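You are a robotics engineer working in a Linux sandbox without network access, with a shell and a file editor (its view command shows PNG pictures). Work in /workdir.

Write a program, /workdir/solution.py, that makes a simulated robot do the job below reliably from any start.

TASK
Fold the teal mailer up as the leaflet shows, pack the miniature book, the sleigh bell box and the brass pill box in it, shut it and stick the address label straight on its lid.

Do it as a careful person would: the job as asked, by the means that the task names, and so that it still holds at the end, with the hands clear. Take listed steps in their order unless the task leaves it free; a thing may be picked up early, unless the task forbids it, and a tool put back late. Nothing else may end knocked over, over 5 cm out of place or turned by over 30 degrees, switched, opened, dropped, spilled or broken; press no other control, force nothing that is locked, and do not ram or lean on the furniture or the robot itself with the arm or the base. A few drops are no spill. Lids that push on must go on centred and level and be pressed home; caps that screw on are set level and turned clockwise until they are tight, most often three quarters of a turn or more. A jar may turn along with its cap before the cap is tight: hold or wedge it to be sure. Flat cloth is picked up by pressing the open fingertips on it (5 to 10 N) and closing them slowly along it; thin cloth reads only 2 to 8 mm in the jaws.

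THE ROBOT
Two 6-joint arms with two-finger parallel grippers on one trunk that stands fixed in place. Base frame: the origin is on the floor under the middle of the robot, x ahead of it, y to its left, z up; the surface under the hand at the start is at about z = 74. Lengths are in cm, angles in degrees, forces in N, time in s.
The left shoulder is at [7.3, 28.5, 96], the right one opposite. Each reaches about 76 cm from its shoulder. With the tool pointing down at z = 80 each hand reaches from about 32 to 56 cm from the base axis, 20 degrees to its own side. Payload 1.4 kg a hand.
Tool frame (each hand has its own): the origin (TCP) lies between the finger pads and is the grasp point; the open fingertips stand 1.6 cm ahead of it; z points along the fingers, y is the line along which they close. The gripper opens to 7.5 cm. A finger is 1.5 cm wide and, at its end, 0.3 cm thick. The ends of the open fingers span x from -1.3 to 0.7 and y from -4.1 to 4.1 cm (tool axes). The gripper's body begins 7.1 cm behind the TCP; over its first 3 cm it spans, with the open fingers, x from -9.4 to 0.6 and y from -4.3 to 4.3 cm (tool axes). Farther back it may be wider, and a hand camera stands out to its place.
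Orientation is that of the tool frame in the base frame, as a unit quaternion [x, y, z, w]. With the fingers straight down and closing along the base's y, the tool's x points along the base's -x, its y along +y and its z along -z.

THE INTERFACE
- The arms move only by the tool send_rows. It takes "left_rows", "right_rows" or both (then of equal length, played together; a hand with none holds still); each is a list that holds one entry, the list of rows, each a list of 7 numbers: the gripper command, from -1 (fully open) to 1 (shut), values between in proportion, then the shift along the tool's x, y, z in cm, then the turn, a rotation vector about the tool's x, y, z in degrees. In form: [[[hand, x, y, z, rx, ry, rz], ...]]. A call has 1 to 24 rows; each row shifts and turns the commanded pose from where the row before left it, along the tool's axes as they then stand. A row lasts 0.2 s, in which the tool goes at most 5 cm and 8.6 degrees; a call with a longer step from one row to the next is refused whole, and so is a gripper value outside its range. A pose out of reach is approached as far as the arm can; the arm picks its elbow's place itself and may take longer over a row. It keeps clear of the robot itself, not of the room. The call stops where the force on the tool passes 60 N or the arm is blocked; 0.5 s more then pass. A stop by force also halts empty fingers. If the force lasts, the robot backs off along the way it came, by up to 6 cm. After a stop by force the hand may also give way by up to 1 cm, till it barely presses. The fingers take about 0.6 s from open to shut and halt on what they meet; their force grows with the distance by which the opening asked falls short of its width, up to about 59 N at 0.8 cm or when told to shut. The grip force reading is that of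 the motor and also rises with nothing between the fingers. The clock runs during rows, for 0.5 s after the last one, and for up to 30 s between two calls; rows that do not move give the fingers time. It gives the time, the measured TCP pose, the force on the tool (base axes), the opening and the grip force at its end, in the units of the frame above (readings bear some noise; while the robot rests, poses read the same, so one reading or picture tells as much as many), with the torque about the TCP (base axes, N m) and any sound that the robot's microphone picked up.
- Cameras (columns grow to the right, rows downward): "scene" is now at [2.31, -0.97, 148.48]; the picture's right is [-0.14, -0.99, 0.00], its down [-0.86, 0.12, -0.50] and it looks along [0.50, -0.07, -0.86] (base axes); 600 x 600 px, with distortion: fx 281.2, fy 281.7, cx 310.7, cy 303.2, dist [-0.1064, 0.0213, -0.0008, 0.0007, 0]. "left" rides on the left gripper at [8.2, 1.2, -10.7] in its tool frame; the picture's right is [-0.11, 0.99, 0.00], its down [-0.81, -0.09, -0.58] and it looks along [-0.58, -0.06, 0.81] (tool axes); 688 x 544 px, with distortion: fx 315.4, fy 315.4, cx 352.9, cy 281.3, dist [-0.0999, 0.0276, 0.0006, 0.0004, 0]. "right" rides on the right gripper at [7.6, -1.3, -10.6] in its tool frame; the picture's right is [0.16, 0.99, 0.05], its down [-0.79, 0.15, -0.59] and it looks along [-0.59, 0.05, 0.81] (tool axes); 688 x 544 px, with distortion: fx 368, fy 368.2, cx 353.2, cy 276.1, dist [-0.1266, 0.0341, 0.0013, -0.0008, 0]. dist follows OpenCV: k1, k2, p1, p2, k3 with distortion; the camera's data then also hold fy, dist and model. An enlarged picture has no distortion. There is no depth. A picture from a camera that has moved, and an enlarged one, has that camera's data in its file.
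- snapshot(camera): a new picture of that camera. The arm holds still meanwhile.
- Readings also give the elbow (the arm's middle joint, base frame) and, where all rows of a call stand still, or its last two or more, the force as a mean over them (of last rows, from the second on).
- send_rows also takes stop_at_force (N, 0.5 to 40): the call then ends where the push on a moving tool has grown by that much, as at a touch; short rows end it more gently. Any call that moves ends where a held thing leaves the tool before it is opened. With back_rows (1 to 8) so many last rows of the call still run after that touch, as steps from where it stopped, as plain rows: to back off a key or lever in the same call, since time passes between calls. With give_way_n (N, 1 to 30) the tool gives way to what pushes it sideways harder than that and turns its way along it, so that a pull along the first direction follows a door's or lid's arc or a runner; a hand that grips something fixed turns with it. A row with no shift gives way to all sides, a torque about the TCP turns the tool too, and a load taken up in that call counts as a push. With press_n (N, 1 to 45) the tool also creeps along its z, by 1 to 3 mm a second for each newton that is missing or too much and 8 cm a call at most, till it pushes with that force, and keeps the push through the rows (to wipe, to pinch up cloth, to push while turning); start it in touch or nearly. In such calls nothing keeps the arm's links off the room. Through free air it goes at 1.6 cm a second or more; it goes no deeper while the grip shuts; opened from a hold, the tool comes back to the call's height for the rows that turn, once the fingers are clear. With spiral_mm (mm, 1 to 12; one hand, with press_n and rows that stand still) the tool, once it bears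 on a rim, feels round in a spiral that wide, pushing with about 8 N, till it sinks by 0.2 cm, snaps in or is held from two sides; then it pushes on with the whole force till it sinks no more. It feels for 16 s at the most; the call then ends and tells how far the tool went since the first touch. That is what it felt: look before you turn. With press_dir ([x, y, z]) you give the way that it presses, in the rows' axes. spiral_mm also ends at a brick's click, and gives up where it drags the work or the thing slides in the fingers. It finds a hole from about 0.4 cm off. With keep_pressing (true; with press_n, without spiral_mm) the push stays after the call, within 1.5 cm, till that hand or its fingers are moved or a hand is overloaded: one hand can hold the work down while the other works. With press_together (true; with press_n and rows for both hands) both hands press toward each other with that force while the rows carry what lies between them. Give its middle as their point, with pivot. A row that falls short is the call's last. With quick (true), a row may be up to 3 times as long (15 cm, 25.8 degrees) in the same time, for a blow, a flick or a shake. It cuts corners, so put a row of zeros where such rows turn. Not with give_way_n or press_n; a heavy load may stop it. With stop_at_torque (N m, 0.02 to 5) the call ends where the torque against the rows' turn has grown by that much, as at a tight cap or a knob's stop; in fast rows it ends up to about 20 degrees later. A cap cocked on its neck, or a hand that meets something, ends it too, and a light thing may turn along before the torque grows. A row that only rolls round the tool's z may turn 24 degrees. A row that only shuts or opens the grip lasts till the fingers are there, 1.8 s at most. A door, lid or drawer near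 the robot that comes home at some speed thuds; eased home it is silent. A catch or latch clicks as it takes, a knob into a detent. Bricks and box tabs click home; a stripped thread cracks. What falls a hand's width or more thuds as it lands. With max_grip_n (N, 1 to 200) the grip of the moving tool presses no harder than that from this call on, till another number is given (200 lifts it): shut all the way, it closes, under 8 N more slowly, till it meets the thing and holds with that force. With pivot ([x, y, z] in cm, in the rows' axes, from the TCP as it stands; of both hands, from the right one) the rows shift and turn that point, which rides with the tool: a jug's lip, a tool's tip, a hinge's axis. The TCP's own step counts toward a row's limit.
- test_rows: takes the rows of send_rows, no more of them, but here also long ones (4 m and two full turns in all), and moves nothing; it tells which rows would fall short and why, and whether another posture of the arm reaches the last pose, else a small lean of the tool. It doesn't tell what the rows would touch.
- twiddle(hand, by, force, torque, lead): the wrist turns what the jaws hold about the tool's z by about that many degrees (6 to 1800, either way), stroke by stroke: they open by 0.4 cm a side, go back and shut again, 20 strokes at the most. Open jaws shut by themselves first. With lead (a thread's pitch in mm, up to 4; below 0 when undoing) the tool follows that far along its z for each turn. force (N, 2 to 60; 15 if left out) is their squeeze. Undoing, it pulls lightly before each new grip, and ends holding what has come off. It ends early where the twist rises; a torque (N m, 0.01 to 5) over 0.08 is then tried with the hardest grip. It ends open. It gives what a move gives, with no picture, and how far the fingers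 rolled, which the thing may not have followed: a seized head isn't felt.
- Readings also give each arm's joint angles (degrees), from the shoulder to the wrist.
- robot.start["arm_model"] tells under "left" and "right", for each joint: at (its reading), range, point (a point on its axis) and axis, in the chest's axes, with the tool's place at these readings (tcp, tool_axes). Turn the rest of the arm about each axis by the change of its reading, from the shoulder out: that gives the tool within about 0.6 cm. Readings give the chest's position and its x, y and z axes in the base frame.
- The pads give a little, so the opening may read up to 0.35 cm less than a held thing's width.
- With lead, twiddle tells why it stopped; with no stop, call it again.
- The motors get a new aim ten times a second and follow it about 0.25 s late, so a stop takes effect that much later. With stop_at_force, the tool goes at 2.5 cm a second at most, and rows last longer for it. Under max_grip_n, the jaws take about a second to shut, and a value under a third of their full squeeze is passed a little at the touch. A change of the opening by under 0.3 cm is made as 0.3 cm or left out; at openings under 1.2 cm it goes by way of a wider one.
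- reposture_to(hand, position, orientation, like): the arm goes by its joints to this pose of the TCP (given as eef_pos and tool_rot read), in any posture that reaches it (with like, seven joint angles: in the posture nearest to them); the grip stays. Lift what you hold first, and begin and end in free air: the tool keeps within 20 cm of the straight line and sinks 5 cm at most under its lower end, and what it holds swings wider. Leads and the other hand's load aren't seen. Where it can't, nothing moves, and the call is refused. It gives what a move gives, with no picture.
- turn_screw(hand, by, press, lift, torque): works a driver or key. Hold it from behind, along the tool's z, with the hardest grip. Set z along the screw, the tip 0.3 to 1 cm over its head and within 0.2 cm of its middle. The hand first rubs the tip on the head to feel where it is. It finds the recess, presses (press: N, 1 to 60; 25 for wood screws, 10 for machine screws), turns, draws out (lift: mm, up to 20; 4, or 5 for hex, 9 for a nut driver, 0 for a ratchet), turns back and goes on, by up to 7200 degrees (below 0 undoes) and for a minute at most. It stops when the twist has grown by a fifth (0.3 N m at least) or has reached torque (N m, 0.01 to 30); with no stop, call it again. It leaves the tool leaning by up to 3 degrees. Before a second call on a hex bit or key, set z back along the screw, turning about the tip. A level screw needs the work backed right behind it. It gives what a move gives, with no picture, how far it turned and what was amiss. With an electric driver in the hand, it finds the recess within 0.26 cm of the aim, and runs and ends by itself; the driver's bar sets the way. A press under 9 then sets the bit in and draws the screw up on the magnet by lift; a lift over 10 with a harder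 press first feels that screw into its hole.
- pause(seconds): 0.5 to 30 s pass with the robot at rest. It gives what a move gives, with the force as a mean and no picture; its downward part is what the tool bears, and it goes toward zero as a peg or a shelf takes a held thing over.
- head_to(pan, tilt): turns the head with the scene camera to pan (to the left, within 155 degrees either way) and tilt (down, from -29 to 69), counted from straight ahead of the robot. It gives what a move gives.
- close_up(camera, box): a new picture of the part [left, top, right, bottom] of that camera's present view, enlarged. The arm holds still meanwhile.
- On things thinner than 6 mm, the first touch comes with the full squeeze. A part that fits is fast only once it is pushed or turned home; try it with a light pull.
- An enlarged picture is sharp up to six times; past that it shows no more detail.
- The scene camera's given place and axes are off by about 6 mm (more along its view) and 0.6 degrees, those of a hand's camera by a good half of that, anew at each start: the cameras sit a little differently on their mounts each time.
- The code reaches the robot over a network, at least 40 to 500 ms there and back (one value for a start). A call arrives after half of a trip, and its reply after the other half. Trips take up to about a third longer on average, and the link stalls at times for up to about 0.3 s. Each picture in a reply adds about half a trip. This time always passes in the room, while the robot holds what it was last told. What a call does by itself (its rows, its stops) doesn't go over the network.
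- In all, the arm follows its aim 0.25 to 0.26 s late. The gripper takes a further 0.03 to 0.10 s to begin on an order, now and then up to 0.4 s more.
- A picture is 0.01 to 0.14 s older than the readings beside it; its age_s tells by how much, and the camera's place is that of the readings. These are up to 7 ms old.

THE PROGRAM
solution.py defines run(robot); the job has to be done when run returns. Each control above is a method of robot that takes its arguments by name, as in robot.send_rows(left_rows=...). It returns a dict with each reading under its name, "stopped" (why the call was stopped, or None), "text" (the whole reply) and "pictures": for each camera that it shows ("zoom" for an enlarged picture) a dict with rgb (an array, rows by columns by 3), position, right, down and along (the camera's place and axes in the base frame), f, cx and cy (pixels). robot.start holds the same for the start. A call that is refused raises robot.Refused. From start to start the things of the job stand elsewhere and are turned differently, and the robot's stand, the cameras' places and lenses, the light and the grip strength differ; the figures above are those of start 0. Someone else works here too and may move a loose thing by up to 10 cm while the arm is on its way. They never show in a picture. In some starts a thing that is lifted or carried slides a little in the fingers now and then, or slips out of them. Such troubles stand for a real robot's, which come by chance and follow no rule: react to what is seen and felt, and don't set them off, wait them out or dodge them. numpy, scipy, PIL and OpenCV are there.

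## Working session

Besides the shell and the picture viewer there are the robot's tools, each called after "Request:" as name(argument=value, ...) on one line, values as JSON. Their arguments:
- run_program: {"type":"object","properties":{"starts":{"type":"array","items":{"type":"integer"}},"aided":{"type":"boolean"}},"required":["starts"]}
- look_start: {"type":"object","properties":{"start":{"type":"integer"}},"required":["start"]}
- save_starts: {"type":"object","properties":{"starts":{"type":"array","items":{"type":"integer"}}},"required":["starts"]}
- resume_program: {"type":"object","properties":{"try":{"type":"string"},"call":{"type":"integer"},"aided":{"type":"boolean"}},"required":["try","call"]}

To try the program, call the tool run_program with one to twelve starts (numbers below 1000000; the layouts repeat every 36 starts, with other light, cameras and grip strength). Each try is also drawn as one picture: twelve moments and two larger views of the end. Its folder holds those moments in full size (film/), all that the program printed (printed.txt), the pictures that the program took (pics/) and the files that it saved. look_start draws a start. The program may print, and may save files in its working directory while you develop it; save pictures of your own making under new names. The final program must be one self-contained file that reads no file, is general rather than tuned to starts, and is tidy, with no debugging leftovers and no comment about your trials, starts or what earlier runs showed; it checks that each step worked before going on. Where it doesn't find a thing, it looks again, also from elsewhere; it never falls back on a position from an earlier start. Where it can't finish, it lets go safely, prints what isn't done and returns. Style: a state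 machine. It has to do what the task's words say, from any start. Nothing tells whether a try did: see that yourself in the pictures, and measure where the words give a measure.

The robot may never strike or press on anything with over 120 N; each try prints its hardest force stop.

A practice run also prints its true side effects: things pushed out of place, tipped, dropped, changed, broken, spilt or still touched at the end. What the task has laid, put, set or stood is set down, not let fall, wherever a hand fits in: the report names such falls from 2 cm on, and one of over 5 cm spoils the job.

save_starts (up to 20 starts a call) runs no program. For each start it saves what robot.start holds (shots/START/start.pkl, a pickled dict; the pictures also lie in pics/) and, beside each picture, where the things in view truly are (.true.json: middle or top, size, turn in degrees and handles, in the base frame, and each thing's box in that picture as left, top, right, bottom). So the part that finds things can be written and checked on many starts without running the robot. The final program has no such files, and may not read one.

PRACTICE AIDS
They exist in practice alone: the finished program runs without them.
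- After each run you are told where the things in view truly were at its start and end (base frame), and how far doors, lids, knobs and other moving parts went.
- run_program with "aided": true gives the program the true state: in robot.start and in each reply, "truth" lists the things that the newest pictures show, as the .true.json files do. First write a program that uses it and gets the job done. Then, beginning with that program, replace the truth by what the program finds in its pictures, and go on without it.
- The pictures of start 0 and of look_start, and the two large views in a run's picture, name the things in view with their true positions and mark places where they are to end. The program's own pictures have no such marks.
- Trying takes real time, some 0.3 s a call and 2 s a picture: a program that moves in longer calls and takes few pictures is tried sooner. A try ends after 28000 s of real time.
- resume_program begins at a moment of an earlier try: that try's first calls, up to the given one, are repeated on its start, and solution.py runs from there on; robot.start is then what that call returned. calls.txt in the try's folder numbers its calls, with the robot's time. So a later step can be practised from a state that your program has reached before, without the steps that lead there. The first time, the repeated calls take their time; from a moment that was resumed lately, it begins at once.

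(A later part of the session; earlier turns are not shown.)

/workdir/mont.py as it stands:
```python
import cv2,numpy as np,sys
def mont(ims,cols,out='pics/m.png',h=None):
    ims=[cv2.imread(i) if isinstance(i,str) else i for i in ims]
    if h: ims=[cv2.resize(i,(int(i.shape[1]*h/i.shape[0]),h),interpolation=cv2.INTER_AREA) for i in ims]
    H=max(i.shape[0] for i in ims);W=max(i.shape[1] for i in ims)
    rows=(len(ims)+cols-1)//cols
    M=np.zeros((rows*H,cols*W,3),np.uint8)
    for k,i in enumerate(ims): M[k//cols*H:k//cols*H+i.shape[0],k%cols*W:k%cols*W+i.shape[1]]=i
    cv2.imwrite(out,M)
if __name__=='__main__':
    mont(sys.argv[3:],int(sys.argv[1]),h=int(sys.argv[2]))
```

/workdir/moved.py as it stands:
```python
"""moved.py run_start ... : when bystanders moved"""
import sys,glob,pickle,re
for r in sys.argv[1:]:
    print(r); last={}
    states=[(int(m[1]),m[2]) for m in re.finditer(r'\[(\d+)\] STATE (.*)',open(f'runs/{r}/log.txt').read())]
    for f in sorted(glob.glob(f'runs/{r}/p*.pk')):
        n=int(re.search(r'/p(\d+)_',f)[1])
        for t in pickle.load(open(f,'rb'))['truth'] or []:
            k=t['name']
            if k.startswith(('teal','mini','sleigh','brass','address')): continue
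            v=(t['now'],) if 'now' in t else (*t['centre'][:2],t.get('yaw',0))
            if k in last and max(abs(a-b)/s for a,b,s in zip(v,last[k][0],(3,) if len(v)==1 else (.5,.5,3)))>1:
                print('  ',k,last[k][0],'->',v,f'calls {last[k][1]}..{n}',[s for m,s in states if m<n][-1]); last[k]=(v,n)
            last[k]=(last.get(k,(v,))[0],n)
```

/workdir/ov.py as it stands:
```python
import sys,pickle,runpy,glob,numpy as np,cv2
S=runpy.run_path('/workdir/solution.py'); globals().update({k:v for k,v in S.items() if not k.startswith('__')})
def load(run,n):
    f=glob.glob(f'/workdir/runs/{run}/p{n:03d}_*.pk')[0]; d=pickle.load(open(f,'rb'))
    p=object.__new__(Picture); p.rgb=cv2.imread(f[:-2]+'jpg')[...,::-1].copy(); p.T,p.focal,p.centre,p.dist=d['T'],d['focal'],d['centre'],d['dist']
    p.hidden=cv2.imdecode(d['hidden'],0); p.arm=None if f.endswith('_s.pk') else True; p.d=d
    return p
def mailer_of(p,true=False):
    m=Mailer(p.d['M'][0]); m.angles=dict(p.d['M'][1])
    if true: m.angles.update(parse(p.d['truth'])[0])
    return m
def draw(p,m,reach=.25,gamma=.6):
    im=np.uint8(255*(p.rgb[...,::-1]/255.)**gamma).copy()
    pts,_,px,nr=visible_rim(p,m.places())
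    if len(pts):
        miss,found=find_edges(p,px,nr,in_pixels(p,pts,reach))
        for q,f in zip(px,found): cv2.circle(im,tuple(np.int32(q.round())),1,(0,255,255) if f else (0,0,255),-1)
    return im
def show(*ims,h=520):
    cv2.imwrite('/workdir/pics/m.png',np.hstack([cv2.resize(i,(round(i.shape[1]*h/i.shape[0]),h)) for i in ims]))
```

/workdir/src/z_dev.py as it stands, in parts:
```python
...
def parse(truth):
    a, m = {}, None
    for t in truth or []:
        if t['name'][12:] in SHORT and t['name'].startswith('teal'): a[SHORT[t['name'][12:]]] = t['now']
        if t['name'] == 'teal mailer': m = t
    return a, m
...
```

```bash
cd /workdir; for s in 21 31 13 19; do echo == $s; grep -E "steer|lowered|\] shut lid|teal above" runs/115_start$s/log.txt | sed -E 's/ +/ /g; s/\[ /[/g; s/W[lr]=[0-9]+ //g; s/@[-0-9.,]+ //' | sed -n '1p;6,12p;15,20p' | cut -c1-120; done; python3 - <<'E'
from ov import *
for n in (669,683,689,693,720):
    p=load('115_start11',n); a=parse(p.d['truth'])[0]; m=p.d['M'][1]; print(n,{k:(a.get(k),round(m[k])) for k in('front','back','lid','tuck')})
E
```

```text
== 21
[597] lowered lid=65 tuck=50 | [-5.9 -2.5 10.4] [-1.1 -0.8 -3.3] 0.0
[614] steer [0.4 -0.3 0.2] lid=56 tuck=113 | [-4.2 -2.7 11. ] [-0.8 5.1 -2.1] 4.01
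[616] steer [0.8 -0.3 0.6] lid=51 tuck=117 | [-4.2 -2.5 11.1] [-1. 3.9 -1.8] 4.01
[618] steer [0.9 -0. 1. ] lid=54 tuck=121 | [-4.4 -2.8 10.4] [-1.2 3. -1.8] 4.05
[620] steer [0.7 0. 0.9] lid=61 tuck=120 | [-4.5 -3.3 9.3] [-0.5 1.4 -1.8] 4.03
[622] steer [0.3 -0. 0.4] lid=68 tuck=114 | [-4.5 -3.9 8.2] [-0.4 0.7 -2.2] 4.05
[624] steer [0.1 -0. 0.1] lid=69 tuck=113 | [-4.5 -4.1 8. ] [-0.3 0.6 -2.9] 4.03
[626] steer [0.2 0.2 0.5] lid=71 tuck=103 | [-4.7 -4.6 7.9] [-0.8 0.1 -4.5] 4.03
[632] steer [-0.2 -0.4 -0. ] lid=91 tuck=88 | [-4.1 -6.3 5.8] [-1.3 -0. -4.8] 4.95
[634] shut lid=92 tuck=88 | [-4. -6.3 5.7] [-2.3 1.2 -12.9] 4.93
[641] teal above 0.0 lid=91 tuck=88 @41.0,-3.4,-90
[709] teal above 0.0 lid=92 tuck=88 @41.4,6.6,-89
== 31
[588] lowered lid=68 tuck=50 | [1.3 -2.9 10.1] [0.2 -1.4 -1.7] 0.0
[605] steer [0.1 0.2 0.5] lid=53 tuck=104 | [-4.7 -3.2 11.2] [-1.5 5.9 -3.7] 4.08
[607] steer [0.3 0.3 0.5] lid=54 tuck=109 | [-4.8 -3.1 10.9] [-1. 5.1 -3.3] 4.08
[609] steer [0.4 0.3 0.6] lid=59 tuck=112 | [-4.8 -3.4 9.9] [-0.8 4.5 -3.2] 4.08
[611] steer [0.3 0.3 0.4] lid=66 tuck=110 | [-4.8 -3.8 8.7] [-0.5 3.7 -2.7] 4.08
[613] steer [0.2 0.2 0.5] lid=69 tuck=106 | [-4.7 -4.1 8.2] [-0.7 3.8 -2.9] 4.08
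[615] steer [0.2 0.2 0.5] lid=69 tuck=107 | [-4.7 -4.1 8.2] [-0.8 3.7 -3.6] 4.08
[617] steer [0.1 0.4 0.7] lid=71 tuck=102 | [-4.9 -4.8 8.1] [-1. 0.5 -5.2] 4.11
[623] steer [-0.4 -0.3 0.1] lid=92 tuck=88 | [-4.2 -6.5 5.9] [-1.6 -0.9 -6.1] 5.07
[625] shut lid=92 tuck=88 | [-4.1 -6.4 5.7] [-2.6 0.6 -12.4] 5.07
[632] teal above 0.0 lid=92 tuck=88 @39.7,5.3,-90
[684] teal above 0.0 lid=92 tuck=88 @39.7,5.3,-90
== 13
[631] lowered lid=69 tuck=48 Tr=84 | [-0.6 -2.7 9.8] [0.5 -1.3 -1.5] 0.0
[648] steer [0.5 -0.3 0.5] lid=53 tuck=112 | [-4.2 -2.8 11.2] [0.5 4.7 -2.4] 3.87
[650] steer [0.5 -0.2 0.2] lid=56 tuck=113 | [-4.2 -2.9 10.6] [0.8 3.8 -1.7] 3.85
[652] steer [0.4 -0.2 0.3] lid=61 tuck=113 | [-4.3 -3.4 9.5] [0.3 3.5 -1.8] 3.87
[654] steer [0.4 -0.2 0.4] lid=65 tuck=113 | [-4.3 -3.7 8.6] [0.6 2.9 -2. ] 3.87
[656] steer [0.2 -0.2 0.1] lid=69 tuck=108 | [-4.3 -4.1 7.8] [1. 1.6 -2.3] 4.21
[658] steer [0.1 -0.2 0. ] lid=69 tuck=109 | [-4.3 -4.2 7.8] [0.8 1.3 -3. ] 4.13
[660] steer [0.2 -0. 0.2] lid=73 tuck=101 | [-4.5 -4.6 7.6] [-0. -1.4 -3.7] 3.85
[666] steer [-1.1 -0.9 -0. ] lid=91 tuck=88 | [-3.6 -7.3 5.7] [-2.2 -1. -7.1] 5.02
[668] shut lid=92 tuck=88 | [-3.4 -7.1 5.6] [-4. 2. -14.4] 4.99
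[675] teal above 0.0 lid=92 tuck=88 Tr=84 @39.9,3.2,-91
== 19
[598] lowered lid=68 tuck=49 | [-5.8 -2.3 10.1] [-0.8 -0.8 -2.5] 0.0
[615] steer [0.7 -0.3 0.7] lid=53 tuck=115 | [-4.3 -2.4 11.5] [0.1 4.4 -2. ] 3.88
[617] steer [0.7 -0.3 0.6] lid=55 tuck=116 | [-4.2 -2.5 11.1] [0.4 3.1 -1.3] 3.88
[619] steer [0.6 -0.2 0.7] lid=62 tuck=116 | [-4.3 -3.1 10.1] [0.1 3.2 -1.4] 3.88
[621] steer [0.6 -0.2 0.6] lid=64 tuck=116 | [-4.3 -3.4 9.1] [0.4 2.3 -0.6] 3.92
[623] steer [0.5 -0.2 0.8] lid=65 tuck=113 | [-4.3 -3.6 8.7] [0.3 1.5 -1.3] 4.22
[625] steer [0.4 -0.2 0.5] lid=67 tuck=112 | [-4.3 -3.8 8.4] [0.4 1. -1.9] 4.22
[627] steer [0.3 0. 0.3] lid=73 tuck=101 | [-4.5 -4.4 7.9] [-0.2 -0.6 -3.1] 3.92
[633] steer [-0.7 -0.5 0. ] lid=92 tuck=88 | [-4. -6.8 5.9] [-1.7 -0.3 -6.3] 5.08
[635] shut lid=92 tuck=88 | [-3.8 -6.6 5.8] [-2.8 1.9 -13.9] 5.1
[642] teal above 0.0 lid=92 tuck=88 @41.6,-3.1,-91
669 {'front': (90.3, 90), 'back': (90.8, 91), 'lid': (35.2, 35), 'tuck': (48.9, 53)}
683 {'front': (90.3, 90), 'back': (88.7, 93), 'lid': (53.8, 43), 'tuck': (110.4, 53)}
689 {'front': (90.3, 90), 'back': (89.3, 93), 'lid': (58.7, 43), 'tuck': (117.2, 53)}
693 {'front': (90.3, 90), 'back': (90.3, 93), 'lid': (62.1, 43), 'tuck': (114.7, 53)}
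720 {'front': (90.3, 90), 'back': (90.3, 93), 'lid': (64.5, 48), 'tuck': (115.7, 58)}
```

```bash
cd /workdir; python3 mont.py 3 480 runs/115_start11/p683_s.jpg runs/115_start11/p693_s.jpg runs/115_start11/p696_s.jpg
```

```text
(no output)
```

View /workdir/pics/m.png

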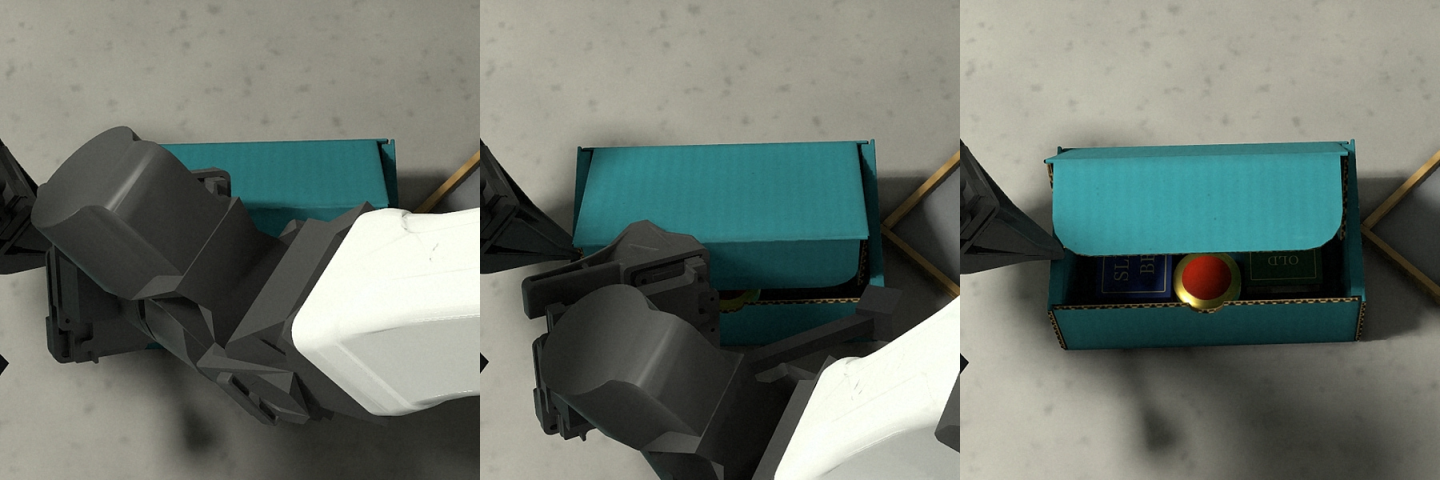

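```bash
cd /workdir; cat src/j_label.py; ./ly 115_start13 676 704 200 | grep -vE "tipshift|pin before" | cut -c1-160;  grep "\] label" runs/115_start13/log.txt | head -1;  ./ly 115_start19 643 700 200 | grep -vE "tipshift|pin before" | cut -c1-170
```

```text
ON_LID = pose(p=(0, -0.1, HIGH + CARD))


class Labelling(Closing):
    """Peels the label off its feeder by a front corner, lays it on the lid and presses it down."""

    corner, pinch, nip = 3.3, np.eye(3), (-1.9, 0.5)

    def on_label(self, frame, y, z, opening=0.0, push=(0, 0, 0)):
        """The left hand's station with its lower fingertip in line with the label's corner."""
        spot = fingertip(self.pinch, -Z - Y, opening)
        return Station(frame @ tip_at((self.corner, y, z), self.pinch, spot), opening, frame[:3, :3] @ push)

    def over_label(self, frame, opening, lift, force=0.0):
        """The left hand's station, stood upright, with its far fingertip over the label's middle strip."""
        R = turn(X, math.degrees(math.acos(abs(self.pinch[2, 1]))) - 98) @ self.pinch
        return Station(frame @ tip_at((self.corner, 1.2, lift), R, fingertip(R, Y, opening)), opening, -force * Z)

    def peeled(self, angle):
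        """The frame of the label's pinched side once it is bent up by an angle."""
        side = np.sign(self.corner)
        return self.label @ about(side * LABEL_X / 3 * X, -side * Y, angle)

    def plan_pinch(self, places):
        """Chooses how to pinch the label, and the first of the box's places at which the arm can lay it so."""
        arm, obstacles = self.rig.left, Boxes(self.fixtures.values())

        def merit(option):
            k, side, bend, skew = option
            self.corner, self.pinch = 3.3 * side, turn(X, -bend) @ pointing(turn(Z, skew) @ -Y, side * X)
            stations = [self.on_label(self.label, -5, 1, OPEN), self.on_label(self.label, -2, 8),
                        self.on_label(self.peeled(30), -2, 1),
                        self.on_label(places[k] @ ON_LID, 0.5, 8), self.on_label(places[k] @ ON_LID, -2, 0.5),
                        self.over_label(places[k] @ ON_LID, 3.0, 2.0)]
            room = min(1.6, *(arm.room(station.pose, obstacles) for station in stations))
            return room - 0.15 * k - 0.02 * bend - 0.02 * abs(skew)

        best = max(product(range(len(places)), (1, -1), (50, 60, 70, 77), (0, -15, 15, -30, 30)), key=merit)
        log('pinch', best, merit(best) + 1)
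        merit(best)
        return places[best[0]]

    def face_label(self):
        """Turns the shut box, if need be, so that the left arm can bring the label onto it."""
        self.look()
        if not self.find_label(self.rig.picture()):
            self.turn_head(*((15, 58), (0, 62))[self.attempt % 2])
            return False
        others = [self.best_place(pose(turn(Z, yaw), (42, 6, self.table)), []) for yaw in (-90, -103, -116, -129)]
        place = self.plan_pinch([self.mailer.T, *others])
        if place is self.mailer.T:
            return True
        self.drag(place, [[(s * 10.5, 0, 5, 90 - 90 * s) for s in (-1, 1)]], squeeze=7)
        return apart(self.mailer.T, place)[1] < 6

    def scoop_label(self):
        """Bends the label's overhanging strip up with the lower finger and shuts the fingers on it."""
        arm, at = self.rig.left, partial(self.on_label, self.label)
        sine, cosine = np.abs(self.pinch[1:, 1])
        depth, hinge = min(1.5, OPEN * cosine - 0.6), np.array([-LABEL_Y / 3, 0])
        under = [hinge + polar(2 * LABEL_Y / 3, 180 - angle) + (depth * cosine / sine + 0.45, -depth) for angle in (0, 15, 25, 36)]
        nip = hinge + 0.46 * np.array([-cosine, sine])
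        self.swing({arm: at(-5.2, 2.5, OPEN)})
        self.rig.move({arm: [at(y, z, OPEN) for y, z in [(-5.2, -depth), *under]]}, 3)
        self.peek('scooped', arm)
        self.rig.move({arm: [*[at(*nip + (-0.1, 0.05), 1.5)] * 3, *[at(*nip, 0, 1.5 * self.pinch[:, 2])] * 5]}, 2, max_grip_n=200)

    def peel_label(self):
        arm = self.rig.left
        if self.label_on_lid() is not None:
            return True
        if not self.find_label(self.rig.picture()):
            return False
        obstacles = self.obstacles(arm)
        views = [arm.within_reach(tip_at(self.label[:3, 3] + [1, 2, 6], turn(Z, heading) @ hand((-11, 4))), TIP, 6, 50)
                 for heading in (-70, -40, -100, 0, 90)]
        self.swing({arm: Station(max(views, key=lambda T: min(arm.room(T, obstacles), 3)), OPEN)})
        self.rig.wait()
        before = self.rig.picture(arm)
        label, _ = match_label(before, self.label, 3, 0.2, range(-6, 7, 2))
        label, match = match_label(before, label, 0.5, 0.07, np.arange(-1.5, 1.6, 0.5))
        log('label', label[:3, 3], rotvec(label)[2], match)
        if match < 0.25:
            raise Trouble("the label does not show in the hand's camera")
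        self.label, at = label, partial(self.on_label, label)
        self.plan_pinch([self.mailer.T])
        self.scoop_label()
        self.nip = y, z = apply(inv(label) @ arm.pose(), TIP)[1:]
        log('nip', y, z, arm.opening)
        for angle, force in ((6, 2), (12, 3), (18, 4), (24, 5), (30, 6), (30, 8)):
            self.rig.move({arm: [self.on_label(self.peeled(angle), y, z, 0, force * Z)] * 2}, 2)
            log('peel', angle, apply(inv(label) @ arm.pose(), TIP), arm.opening, arm.pushing())
            if force > 3 and arm.pushing()[2] < 0.45 * force:
                break
        else:
            raise Trouble("the label does not come off its feeder")
        self.rig.move({arm: [self.on_label(self.peeled(angle), y, z + 3), at(y - 0.5, 9)]}, 5)
        spots = apply(label, block((-4, -2, 0, 2, 4), (0, 2, 4), (0,)))
        was, now = (np.median(sample(view.rgb, view.project(spots)[None])) for view in (before, self.rig.picture(arm)))
        log('peeled', was, now, true_of('address label'), true_of('feeder'))
        if now > 0.7 * was:
            raise Trouble("the label is still on its feeder")
        return True

    def lay_label(self):
        """Sets the hanging label's far edge on the lid, lowers the rest and spreads the fingers to free its corner."""
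        arm, (y, z) = self.rig.left, self.nip
        if self.label_on_lid() is not None:
            return True
        at, holding = (partial(station, self.mailer.T @ ON_LID) for station in (self.on_label, self.over_label))

        def sloped(angle, lift=0.0):
            back, up = polar(4 * LABEL_Y / 3, angle)
            return at(y + 4 * LABEL_Y / 3 - back, z + up + lift)

        slope = math.degrees(math.acos(abs(self.pinch[2, 1])))
        self.rig.move({arm: [sloped(slope, 5)]}, 10)
        self.rig.move({arm: [sloped(slope, 1)]}, 5)
        self.rig.move({arm: [sloped(angle) for angle in np.linspace(slope, 0, 6)]}, 2)
        self.peek('laid', arm)
        log(true_of('address label'))
        self.rig.move({arm: [at(y, z + 0.2, 1.5), holding(3.0, 0.7), *[holding(3.0, -0.3, 8)] * 3]}, 3)
        self.peek('held', arm)
        log(true_of('address label'))
        self.rig.move({arm: [holding(opening, -0.3, 8) for opening in (*np.linspace(3.0, OPEN, 12), OPEN, OPEN)]}, 3)
        self.peek('off', arm)
        log(true_of('address label'))
        self.rig.move({arm: [holding(OPEN, 0.5), holding(OPEN, 5)]}, 4)
        self.withdraw(-1)
        return self.label_on_lid() is not None

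    def label_on_lid(self):
        """The label's pose on the lid as the head sees it, or None."""
        self.look(slide=3)
        picture = self.overview()
        label, match = match_sketch(picture, teal_of(picture)[..., 1] < 0.15, [(1.0, LABEL)], self.mailer.T @ ON_LID,
                                    3.5, 0.1, range(-12, 13))
        log('on lid', apply(inv(self.mailer.T), label[:3, 3]), rotvec(inv(self.mailer.T) @ label)[2], match, true_of('address label'))
        return label if match > 0.35 else None

    def press_label(self):
        arm, label = self.rig.right, self.label_on_lid()
        if label is None:
            return False
        stations = []
        for spot in apply(label, block((-3.3, 0, 3.3), (3.1, 0, -3.1), (0,))):
            up, down = (tip_at(spot + lift * Z, hand((-15, -10))) for lift in (1.5, -0.3))
            stations += [Station(up, 0.0), *[Station(down, 0.0, -4 * Z)] * 3, Station(up, 0.0)]
        self.swing({arm: raised(stations[0], 4)})
        self.rig.move({arm: stations + [raised(stations[-1], 4)]}, 4)
        self.withdraw(1)
        label = self.label_on_lid()
        return label is not None and apart(self.mailer.T, label)[1] < 6 and self.is_shut()
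[677] STATE turn the box to the label 
[679] label [26.27 47.32 80.59] -111.0 0.43 [(25.7, 47.9, 80.7, -94.0, 0)]
[679] pinch (2, -1, 50, -15) 1.0
[693] dragged [42. 6.] -103.0 @41.8,6.3,-98
[694] STATE peel the label 
[696] on lid [-3.6 -1.91 6.61] -3.0 0.18 [(25.7, 47.9, 80.7, -94.0, 0)]
[697] label [26.27 47.32 80.59] -111.0 0.43 [(25.7, 47.9, 80.7, -94.0, 0)]
[700] label [26.07 48.34 80.59] -103.5 0.16
[700] TROUBLE ['peel_label:1998'] the label does not show in the hand's camera
[704] STATE peel the label 1
[8] label [26.22 47.19 80.59] -111.0 0.44 [(25.7, 47.9, 80.7, -94.0, 0)]
[644] STATE turn the box to the label 
[646] label [46.46 36.04 82.03] -123.0 0.56 [(47.6, 36.2, 81.8, -121.0, 0)]
[646] pinch (2, -1, 50, 0) 1.3
[663] dragged [42. 6.] -103.0 Wl=93 @43.1,6.3,-101
[664] STATE peel the label 
[666] on lid [-3.59 -1.81 6.61] -3.0 0.2 [(47.6, 36.2, 81.8, -121.0, 0)]
[667] label [46.46 36.04 82.03] -123.0 0.56 [(47.6, 36.2, 81.8, -121.0, 0)]
[670] label [46.53 36.14 82.03] -121.0 0.43
[670] pinch (0, -1, 50, 0) 1.6
[673] scooped lid=91 tuck=88 Wl=93 @43.1,6.3,-101 | [-33.5 -0.3 9.9] [0.6 1.7 -0.5] 7.5
[674] nip -1.88 0.64 0.0
[675] peel 6 [-3.02 -1.94 0.85] 0.02 [0.78 0.34 1.44]
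[676] peel 12 [-2.84 -1.9 1.68] 0.02 [3.27 -1.04 -1.11]
[677] peel 18 [-2.72 -1.88 1.84] 0.0 [4.08 -1.45 -0.96]
[679] peeled 149.0 106.0 [(46.4, 37.1, 88.8, -127.0, 59)] [(50.8, 34.3, 78.1, -121.0, 0)]
[679] TROUBLE ['peel_label:2016'] the label is still on its feeder
[683] STATE peel the label 1
[685] on lid [-3.59 -1.81 6.61] -3.0 0.2 [(26.9, 47.9, 98.2, -180.0, 97)]
[686] label [46.13 35.55 82.03] -120.0 0.38 [(26.9, 47.9, 98.2, -180.0, 97)]
[687] TEXT ['heard: thud']
[689] label [46.3 36.52 82.03] -121.5 0.26
[689] pinch (0, -1, 50, 0) 1.6
[692] scooped lid=91 tuck=88 Wl=93 @43.1,6.3,-101 | [-33.6 -0. 10.3] [0.1 0.3 -0.2] 7.48
[693] nip -1.65 0.28 0.0
[694] peel 6 [-3.57 -1.28 1.39] 0.0 [0.81 -0.32 -0.49]
[695] peel 12 [-3.37 -0.96 1.89] 0.0 [0.84 -0.22 -0.69]
[696] peel 18 [-3.21 -0.63 2.4 ] 0.0 [1.7 -0.24 -0.83]
[698] peeled 65.0 107.0 [(36.3, 52.9, 0.3, -15.0, 0)] [(50.8, 34.3, 78.1, -121.0, 0)]
[698] TROUBLE ['peel_label:2016'] the label is still on its feeder
```

```bash
cd /workdir; awk '/^FEEDER_HIGH|^LABEL|^FEEDER/{print} /^def top_view|^def match_label|^def label_/{p=1} p&&/^$/{n++; if(n==2){p=0;n=0}} p{print}' src/e_vision.py; grep -n "^def \|^class " src/e_vision.py | tr '\n' ';'
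```

```text
LABEL_X, LABEL_Y, FEEDER_HIGH = 5.0, 4.6, 7.5
LABEL = block((-LABEL_X, LABEL_X), (-LABEL_Y, LABEL_Y), (0,))
FEEDER = block((-6, 6), (-2.2, 9.6), (-FEEDER_HIGH, 0))
def match_label(picture, frame, half, step, yaws):
    """The pose of a light label on a dark feeder near a frame, and how well it matches."""
    return match_sketch(picture, np.log(picture.rgb.mean(2) + 40), [(-0.75, FEEDER), (0.25, LABEL)], frame, half, step, yaws)

8:def pattern_map():;19:def panel_at(points):;24:def edge_samples():;42:def carried_by(name):;49:def teal_of(picture):;60:class Mailer:;73:def first_hit(places, eye, points):;86:def visible_rim(picture, places, using=None):;121:def edge_profiles(picture, pixels, normals, reach):;133:def find_edges(picture, pixels, normals, reach):;143:def edge_slopes(picture, points, pixels, normals):;148:def search_place(mailer, picture, slide, using):;166:def in_pixels(picture, points, length):;170:def fit_mailer(mailer, pictures, slide, creases, cameras, reaches, using=None):;224:def agreement(places, pictures, using, reach):;236:def track_mailer(mailer, pictures, slide, ranges):;258:def sight_fingertips(arm, pictures):;280:def plan_view(picture, image, frame, half, step):;288:def match_sketch(picture, image, solids, frame, half, step, yaws):;312:def search_mailer(mailer, picture, half, yaws):;329:def match_label(picture, frame, half, step, yaws):;344:def coloured(picture, colour):;354:def find_thing(picture, thing, frame, half, step):;368:def find_tray(picture, near):;378:def find_carton(picture, near):;
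```

```bash
cd /workdir; sed -n 280,311p src/e_vision.py; sed -n 333,382p src/e_vision.py; python3 mont.py 4 400 runs/115_start13/p697_s.jpg runs/115_start13/p700_l.jpg runs/115_start19/p670_l.jpg runs/115_start19/p679_l.jpg
```

```text
def plan_view(picture, image, frame, half, step):
    """An image resampled on a square of a frame's plane, rows along its x: places, values and which are seen."""
    marks = np.arange(-round(half / step), round(half / step) + 1) * step
    grid = apply(frame, np.dstack([*np.meshgrid(marks, marks, indexing="ij"), np.zeros((len(marks),) * 2)]))
    pixels = picture.project(grid)
    return grid, sample(image, pixels), picture.shows(pixels)


def match_sketch(picture, image, solids, frame, half, step, yaws):
    """The pose near a frame at which shaded convex solids best match an image of a picture, and how well."""
    def detail(view):
        return cv2.GaussianBlur(view, (0, 0), 0.8) - cv2.GaussianBlur(view, (0, 0), 8)

    best = frame, 0.0
    for yaw in yaws:
        turned = frame @ pose(turn(Z, yaw))
        outlines = [apply(inv(turned), picture.on_level(apply(turned, corners), frame[2, 3]))[:, 1::-1] / step
                    for _, corners in solids]
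        rim = round(np.abs(np.vstack(outlines)).max() + 3 / step)
        sketch = np.zeros((2 * rim + 1,) * 2, np.float32)
        for (shade, _), outline in zip(solids, outlines):
            cv2.fillConvexPoly(sketch, cv2.convexHull(np.int32(np.round(outline) + rim)), shade)
        grid, view, seen = plan_view(picture, np.float32(image), turned, half + rim * step, step)
        view, sketch = detail(view) * seen, detail(sketch)
        energy = cv2.boxFilter(view * view, -1, sketch.shape, normalize=False)[rim:-rim, rim:-rim]
        score = cv2.matchTemplate(view, sketch, cv2.TM_CCORR) / np.sqrt((energy + 5) * (sketch * sketch).sum())
        _, peak, _, (column, row) = cv2.minMaxLoc(score)
        if peak > best[1]:
            best = pose(turned[:3, :3], grid[row + rim, column + rim]), peak
    return best



Colour = namedtuple("Colour", "hue hue_range saturation")
BROWN = Colour(33, 16, 0.3)
# A thing to pack: the colour and size of the patch on its top, and its height.
Thing = namedtuple("Thing", "name colour long wide high")
PILL_BOX = Thing("pill box", Colour(0, 20, 0.55), 3.0, 3.0, 1.7)
BOOK = Thing("book", Colour(112, 38, 0.22), 6.8, 5.0, 1.6)
BELL_BOX = Thing("sleigh bell box", Colour(228, 24, 0.4), 7.5, 4.8, 2.0)
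THINGS = PILL_BOX, BOOK, BELL_BOX


def coloured(picture, colour):
    """The pixels that have a colour, once the cast of the picture's grey parts is taken out."""
    image = cv2.GaussianBlur(picture.rgb.astype(np.float32), (0, 0), 0.7) + 1
    grey = image[(image.min(2) > 0.65 * image.max(2)) & (image.min(2) > 45)]
    image *= np.median(grey.mean(1, keepdims=True) / grey, axis=0) if len(grey) else 1
    hue, saturation, value = cv2.cvtColor(image, cv2.COLOR_RGB2HSV).transpose(2, 0, 1)
    return np.uint8((np.abs((hue - colour.hue + 180) % 360 - 180) < colour.hue_range)
                    & (saturation > colour.saturation) & (saturation * value > 12))


def find_thing(picture, thing, frame, half, step):
    """The pose (x along its length) and width of a thing's top in a frame's plane, or None."""
    grid, mask, seen = plan_view(picture, coloured(picture, thing.colour), frame, half, step)
    mask = cv2.morphologyEx(mask * seen, cv2.MORPH_CLOSE, np.ones((round(0.8 / step) * 2 + 1,) * 2))
    mask = cv2.morphologyEx(mask, cv2.MORPH_OPEN, np.ones((round(0.5 / step) * 2 + 1,) * 2))
    best, least = None, 0.8
    for outline in cv2.findContours(mask, cv2.RETR_EXTERNAL, cv2.CHAIN_APPROX_SIMPLE)[0]:
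        middle, sides, yaw = cv2.minAreaRect(np.float32(outline[:, 0, ::-1] - len(grid) // 2) * step)
        misfit = np.abs(np.log((np.sort(sides) + step) / [thing.wide, thing.long])).sum()
        if misfit < least:
            best, least = (frame @ pose(turn(Z, yaw + 90 * (sides[1] > sides[0])), (*middle, 0)), min(sides) + step), misfit
    return best


def find_tray(picture, near):
    """The pose and the corners of the tray, which is darker than the table, near a place."""
    blue = np.log(picture.rgb[..., 2] + 20.0)
    dark = np.clip(np.percentile(plan_view(picture, blue, near, 15, 0.5)[1], 75) - blue, 0, 0.5)
    found = [(*match_sketch(picture, dark, [(1.0, tray), (0.7, tray * [0.84, 0.9, 0] + 0.6 * Z)],
                            near, 4, 0.3, range(0, 180, 5)), tray) for tray in (0.94 * TRAY, TRAY, 1.07 * TRAY)]
    T, _, tray = max(found, key=lambda match: match[1])
    return T, tray * [1, 1, 2]


def find_carton(picture, near):
    """The pose of the open brown carton, and how well it matches."""
    brown = coloured(picture, BROWN)
    rough, _ = match_sketch(picture, brown, [(1.0, CARTON)], near, 24, 0.6, range(0, 180, 15))
    return match_sketch(picture, brown, [(1.0, CARTON)], rough, 4, 0.3, range(0, 180, 5))
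```

View /workdir/pics/m.png

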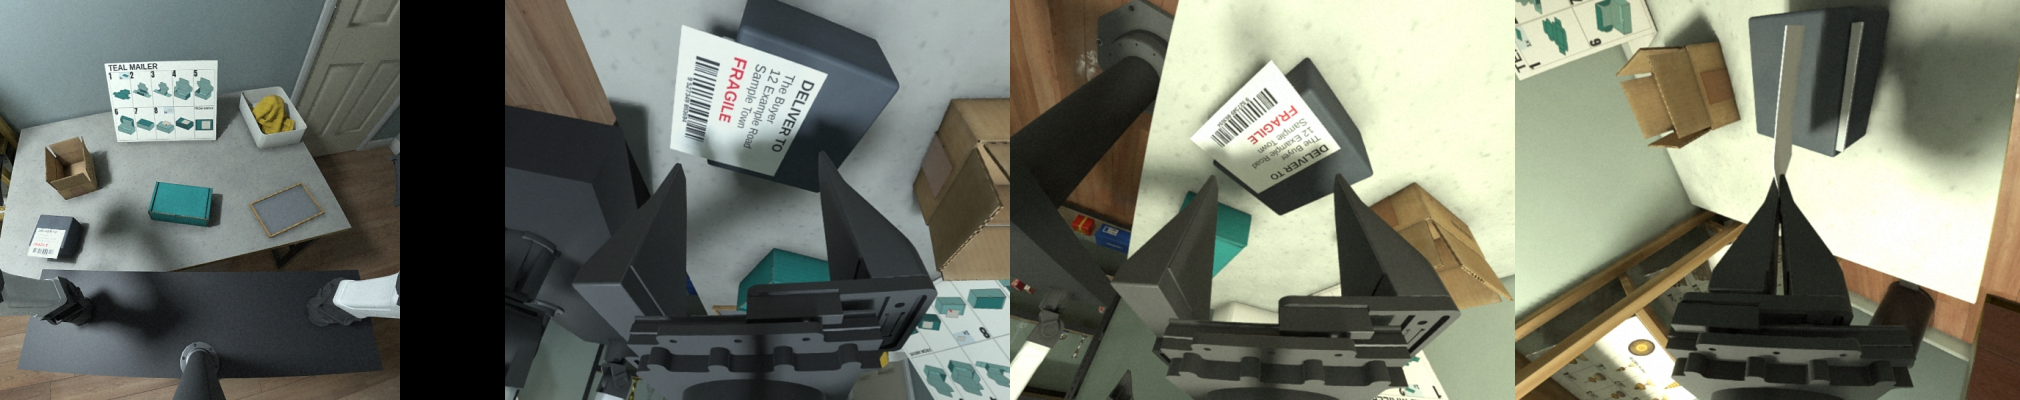

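```bash
cd /workdir; cat src/h_pack.py; for x in "11 536 566" "19 484 510" "21 484 508"; do set -- $x; echo == $1; ./ly 115_start$1 $2 $3 200 | grep -vE "tipshift|pin before|LOOK" | cut -c1-150; done; python3 moved.py 115_start{11,13,19,21,31} | cut -c1-150 | head -20
```

```text
IN_VIEW = np.array([2.0, 0.0, 8.0])
PADS = TIP - 0.8 * Z


class Packing(Folding):
    """Packs the things in a row: the pill box in the middle, the others on either side of it."""

    pill_radius = 2.3

    def spot(self, thing):
        """Where the head sees a thing's top, in the box or on the table."""
        top = pose(p=(0, 0, thing.high + 0.5))
        for pan, tilt, middle in ((0, 62, -30), (-15, 55, -35), (0, 62, 10)):
            found = (find_thing(self.overview(), thing, self.mailer.T @ top, 10, 0.15)
                     or find_thing(self.rig.picture(), thing, pose(p=(44, middle, self.table)) @ top, 34, 0.25))
            if found:
                log('at', thing.name, apply(inv(self.mailer.T), found[0][:3, 3])[:2])
                return found[0]
            self.turn_head(pan, tilt)
        raise Trouble(f"the {thing.name} is not to be seen")

    def inspect(self, thing, top):
        """A thing's pose and width as the right hand's camera sees it from above."""
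        arm = self.rig.right
        obstacles, sight = self.obstacles(arm), unit(IN_VIEW - arm.camera_at)
        for _ in range(3):
            views = [arm.within_reach(top @ tip_at(0, turn(Z, heading) @ hand((20, 0)), IN_VIEW), IN_VIEW, 10, 60)
                     for heading in (0, 180, 30, 210, -30, 150, 60, 240, -60, 120, 90, -90)]
            view = max(views, key=lambda T: min(arm.room(T, obstacles), 3) - round(10 * T[2, :3] @ sight, 1))
            self.swing({arm: Station(view, OPEN)})
            self.rig.wait()
            found = find_thing(self.rig.picture(arm), thing, top, 15, 0.08)
            if not found:
                break
            log(thing.name, found[0][:2, 3], rotvec(found[0])[2], found[1], true_of(thing.name))
            if apart(top, found[0])[0] < 3:
                return found
            top = found[0]
        raise Trouble(f"the {thing.name} does not show in the hand's camera")

    def pick(self, thing, top):
        """Grips a thing across its width and lifts it; gives the lean of the hand that holds it."""
        arm, row = self.rig.right, None
        if thing is PILL_BOX:
            row = self.mailer.T[:3, 1] if self.boxed(top) else (self.spot(BOOK) - self.spot(BELL_BOX))[:3, 3]
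        top, width = self.inspect(thing, top)
        if thing is PILL_BOX:
            top, width = pose(pointing(Z, row) @ DOWN, top[:3, 3]), 5.0
        obstacles = self.obstacles(arm)

        def grasp(heading, lean, tilt, lift=0.0):
            R = top[:3, :3] @ turn(Z, heading) @ turn(X, tilt) @ hand((-lean, 0))
            return tip_at((*top[:2, 3], self.table + 1.4 + lift), R, PADS)

        def merit(option):
            room = min(2.5, *(arm.room(grasp(*option, lift), obstacles) for lift in (0, 4)))
            return room + 0.01 * option[1] - 0.08 * abs(option[2]) - 0.001 * apart(arm.aim, grasp(*option))[1]

        option = max(product((0, 180), (28, 20, 10, 0, -10), (0, -5, 5, -10, 10)), key=merit)
        at = partial(grasp, *option)
        self.swing({arm: Station(at(4), min(width + 1.6, OPEN))})
        self.rig.move({arm: [at(1), Station(at(-0.2), None, -1.5 * Z)]}, 3)
        lift = (arm.pose() - at(0))[2, 3]
        self.peek(f'down {option} {merit(option):.1f} {lift:.2f}', arm)
        if lift < 1.2:
            self.shut(arm, [at(lift), Station(at(lift + 0.1), 0.0)], 10)
        self.rig.move({arm: [at(4)]}, 4)
        if not 3.3 < arm.opening < width + 1:
            raise Trouble(f"the {thing.name} is not in the fingers")
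        return option[1]

    def stow(self, thing, side, lean):
        """Carries the held thing into the box and sets it on the floor, in the middle or to one side."""
        arm, width = self.rig.right, self.rig.right.opening + 0.1
        depth, back = (0.9, 35) if side else (-1.6, 26)
        droop = 0.55 * thing.long * abs(math.sin(math.radians(back - lean)))
        if not side:
            self.pill_radius = width / 2

        def at(out, lift, tilt=14, opening=None, force=0.0, nearer=0.0):
            point = (side * (self.pill_radius + width / 2 + out), depth - nearer, CARD + 0.9 + 0.04 * tilt * abs(side) + lift)
            return self.station(point, turn(Y, -side * tilt) @ sided(1, 0, -back), opening, -force * Z, PADS)

        if not self.boxed(arm.aim):
            beside = self.station((17, -1, 5.5 + droop), sided(1, 0, -back), spot=PADS)
            self.swing({arm: beside}, 10)
            self.rig.move({arm: [raised(beside, 4)]})
        self.rig.move({arm: [at(0.6, HIGH + 1.5 + droop, nearer=1.0)]})
        self.peek('over', arm)
        if arm.opening < 3:
            raise Trouble(f"the {thing.name} slipped from the fingers")
        self.rig.move({arm: [at(0.6, 4 + droop), at(0.6, 1 + droop), at(0.6, 0, force=2), at(0, 0, 8, force=1.5)]}, 3)
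        self.peek('set', arm)
        self.rig.move({arm: [at(0, 0, 8, width + 0.6)] * 4 + [at(0, 2.5, 8), at(-0.5, HIGH + 1.5, 8, nearer=0.5),
                             at(-0.5, HIGH + 4, 8, nearer=depth + 3)]}, 4, max_grip_n=200)

    def boxed(self, T, across=9.0, depth=6.0):
        return (np.abs(apply(inv(self.mailer.T), T[:3, 3])[:2]) < (across, depth)).all()

    def pack(self, thing, side):
        limits = (7, 4.5) if self.attempt > 2 else (5.9, 2) if side else (1.2, 3.4)
        self.look()
        top = self.spot(thing)
        if not self.boxed(top, *limits):
            self.stow(thing, side, self.pick(thing, top))
            self.withdraw(1)
            self.look()
            top = self.spot(thing)
        return self.boxed(top, *limits)
== 11
[538] at book [37.11 14.86]
[541] book [55.31 -23.94] -126.87 5.52 [(55.1, -24.1, 74.9, 142.0, 0)]
[544] down (180, 28, 0) 2.8 0.13 Wr=4 @41.0,13.8,-91 | [37.3 15. 0.8] [-0.7 2. -3.9] 7.1
[546] shut 5.84 5.84
[551] over Wr=4 @41.0,13.8,-91 | [6.1 0.4 9.7] [-0.2 0.9 -0.8] 0.0
[551] TROUBLE ['pack:1765', 'stow:1751'] the book slipped from the fingers
[555] STATE pack the book 1
[558] at book [31.23 10.84]
[561] book [51.26 -17.36] -143.75 5.44 [(51.2, -18.0, 74.9, 126.0, 0)]
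[564] down (180, 28, 0) 2.8 0.67 Wr=4 @41.0,13.8,-91 | [31. 11.1 1.4] [-2. 3.3 -7.2] 7.07
[566] shut 5.25 5.25
== 19
[486] book [32.62 -43.98] -5.53 5.04 [(33.4, -43.4, 75.7, -96.0, 0)]
[489] down (0, 10, 0) 2.6 -0.06 Wr=3 @41.5,-2.8,-91 | [41.2 -7.4 0.5] [0.2 0.5 -3.1] 6.68
[491] shut 4.28 2.46
[492] shut 2.46 0.28
[493] shut 0.28 0.0
[494] shut 0.0 0.0
[495] TROUBLE ['pack:1765', 'pick:1729'] the book is not in the fingers
[499] STATE pack the book 1
[502] at book [33.65 -8.58]
[505] book [31.6 -36.88] -8.67 5.05 [(32.4, -36.4, 75.7, -98.0, 0)]
[508] down (0, 10, 0) 2.6 -0.10 Wr=3 @41.5,-2.8,-91 | [34.2 -8.6 0.5] [0.1 0.4 -3. ] 6.68
[510] shut 4.84 4.84
== 21
[484] at book [28.04 -6.45]
[487] book [34.69 -31.24] -18.43 5.38 [(34.3, -30.8, 74.6, 71.0, 0)]
[490] down (0, 28, 0) 2.8 -0.00 Wr=4 @41.1,-3.0,-91 | [28.3 -6.2 0.7] [-0.2 1. -5.4] 6.99
[492] shut 5.12 5.12
[493] TEXT ['stopped in row 5 (right hand): the held thing left the tool; the commanded pose is now the measured one']
[493] TROUBLE ['pack:1765', 'pick:1729'] the book is not in the fingers
[498] STATE pack the book 1
[501] at book [28.25 -6.01]
[504] book [35.15 -31.55] -18.43 5.36 [(34.8, -31.0, 74.6, 71.0, 0)]
[507] down (0, 28, 0) 2.8 -0.03 Wr=4 @41.1,-3.0,-91 | [28.6 -5.9 0.7] [0.1 2.2 -6.7] 6.99
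115_start11
   order tray (48.4, -20.4, 54.0) -> (45.9, -13.2, 42.0) calls 544..561 pack the book 1
   order tray (45.9, -13.2, 42.0) -> (46.3, -17.4, 46.0) calls 564..620 fold the left wing 
115_start13
115_start19
115_start21
   order tray (35.2, -37.1, -12.0) -> (35.8, -37.4, -14.0) calls 487..490 pack the book 
115_start31
   order tray (43.8, -17.6, -73.0) -> (44.4, -17.5, -74.0) calls 438..441 pack the pill box 
```

```bash
cd /workdir; python3 mont.py 4 380 runs/115_start11/p541_r.jpg runs/115_start11/p561_r.jpg runs/115_start21/p487_r.jpg runs/115_start31/p438_r.jpg; grep -n "^TRAY\|^CARTON" src/*.py; for s in 11 13 19 21 31; do grep -E "\] (down|pill box|sleigh bell box|book|shut) " runs/115_start$s/log.txt | grep -A2 -E "\] (pill box|sleigh bell box|book)" | sed -E 's/ +/ /g; s/\[ /[/g; s/Wr=.*\| //; s/@.*\| //; s/\[\(.*//' | grep -v "^--" | paste - - - | cut -c1-190; done
```

```text
src/e_vision.py:325:TRAY = block((-6.8, 6.8), (-11.6, 11.6), (0, 1.2))
src/e_vision.py:326:CARTON = np.vstack([block((-8.4, 8.4), (-6.4, 6.4), (0,)), block((-8.8, 8.8), (-6.8, 6.8), (12.2,))])
[492] pill box [47.97 -23.06] 180.0 3.12 	[495] down (0, 28, 0) 2.8 0.64 [37. 7.5 1.3] [0.1 3.8 -8.2] 6.54	[497] shut 4.55 4.48
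[517] sleigh bell box [43.37 -17.32] -112.83 5.28 	[520] down (180, 28, 0) 2.8 0.12 [30.9 2.5 0.8] [-1.5 2. -5.3] 6.89	[522] shut 4.97 4.93
[541] book [55.31 -23.94] -126.87 5.52 	[544] down (180, 28, 0) 2.8 0.13 [37.3 15. 0.8] [-0.7 2. -3.9] 7.1	[546] shut 5.84 5.84
[561] book [51.26 -17.36] -143.75 5.44 	[564] down (180, 28, 0) 2.8 0.67 [31. 11.1 1.4] [-2. 3.3 -7.2] 7.07	[566] shut 5.25 5.25
[491] pill box [43.61 -30.95] 180.0 2.8 	[494] down (180, 28, 0) 2.8 -0.22 Tr=84 [35.1 3.5 0.5] [0.3 0.5 -2.1] 6.55	[496] shut 4.08 4.08
[514] sleigh bell box [45.17 -36.98] 27.47 4.83 	[517] down (0, 28, 0) 2.8 -0.18 Tr=84 [40.3 5.1 0.5] [0.1 1.2 -3.2] 6.45	[519] shut 4.47 4.47
[538] book [37.28 -25.89] -160.02 5.44 	[541] down (180, 28, 0) 2.8 -0.35 Tr=84 [29.6 -2.8 0.3] [0.1 0.5 -2. ] 7.07	[543] shut 5.25 5.23
[440] pill box [32.34 -37.66] 180.0 3.12 	[443] down (180, 20, 0) 2.7 -0.04 [34.1 -8.4 0.6] [-0.1 0.3 -3.2] 6.54	[445] shut 4.52 4.48
[463] sleigh bell box [33.2 -30.15] 143.13 5.2 	[466] down (180, 28, 0) 2.8 -0.09 [27.4 -7.4 0.6] [0.6 1.7 -5.3] 6.78	[468] shut 4.98 4.96
[486] book [32.62 -43.98] -5.53 5.04 	[489] down (0, 10, 0) 2.6 -0.06 [41.2 -7.4 0.5] [0.2 0.5 -3.1] 6.68	[491] shut 4.28 2.46
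[505] book [31.6 -36.88] -8.67 5.05 	[508] down (0, 10, 0) 2.6 -0.10 [34.2 -8.6 0.5] [0.1 0.4 -3. ] 6.68	[510] shut 4.84 4.84
[440] pill box [33.75 -38.08] -90.0 2.96 	[443] down (0, 28, 0) 2.8 0.06 [34.7 -7.8 0.8] [-0.6 0.5 -4.4] 6.54	[445] shut 4.35 4.27
[464] sleigh bell box [32.81 -45.07] -7.59 5.01 	[467] down (0, 20, 0) 2.7 0.04 [41.6 -8.5 0.7] [0.7 1.4 -6.1] 6.56	[469] shut 4.69 4.69
[487] book [34.69 -31.24] -18.43 5.38 	[490] down (0, 28, 0) 2.8 -0.00 [28.3 -6.2 0.7] [-0.2 1. -5.4] 6.99	[492] shut 5.12 5.12
[504] book [35.15 -31.55] -18.43 5.36 	[507] down (0, 28, 0) 2.8 -0.03 [28.6 -5.9 0.7] [0.1 2.2 -6.7] 6.99	[509] shut 5.12 5.12
[438] pill box [43.34 -14.42] 180.0 3.04 	[441] down (180, 28, 0) 2.8 0.50 Tr=84 [25.8 1.9 1.2] [-0.3 1.1 -5.6] 6.56	[443] shut 4.62 4.59
[462] sleigh bell box [51.1 -16.21] -90.0 4.8 	[465] down (180, 28, 0) 2.8 0.15 Tr=84 [27.8 8.7 0.8] [-0.2 0.1 -2.6] 6.39	[467] shut 4.59 4.59
[486] book [38.14 -17.95] -69.44 5.52 	[489] down (180, 28, 0) 2.8 0.61 Tr=84 [29. -4.4 1.3] [-1.2 0.3 -6.2] 7.07	[491] shut 5.3 5.34
```

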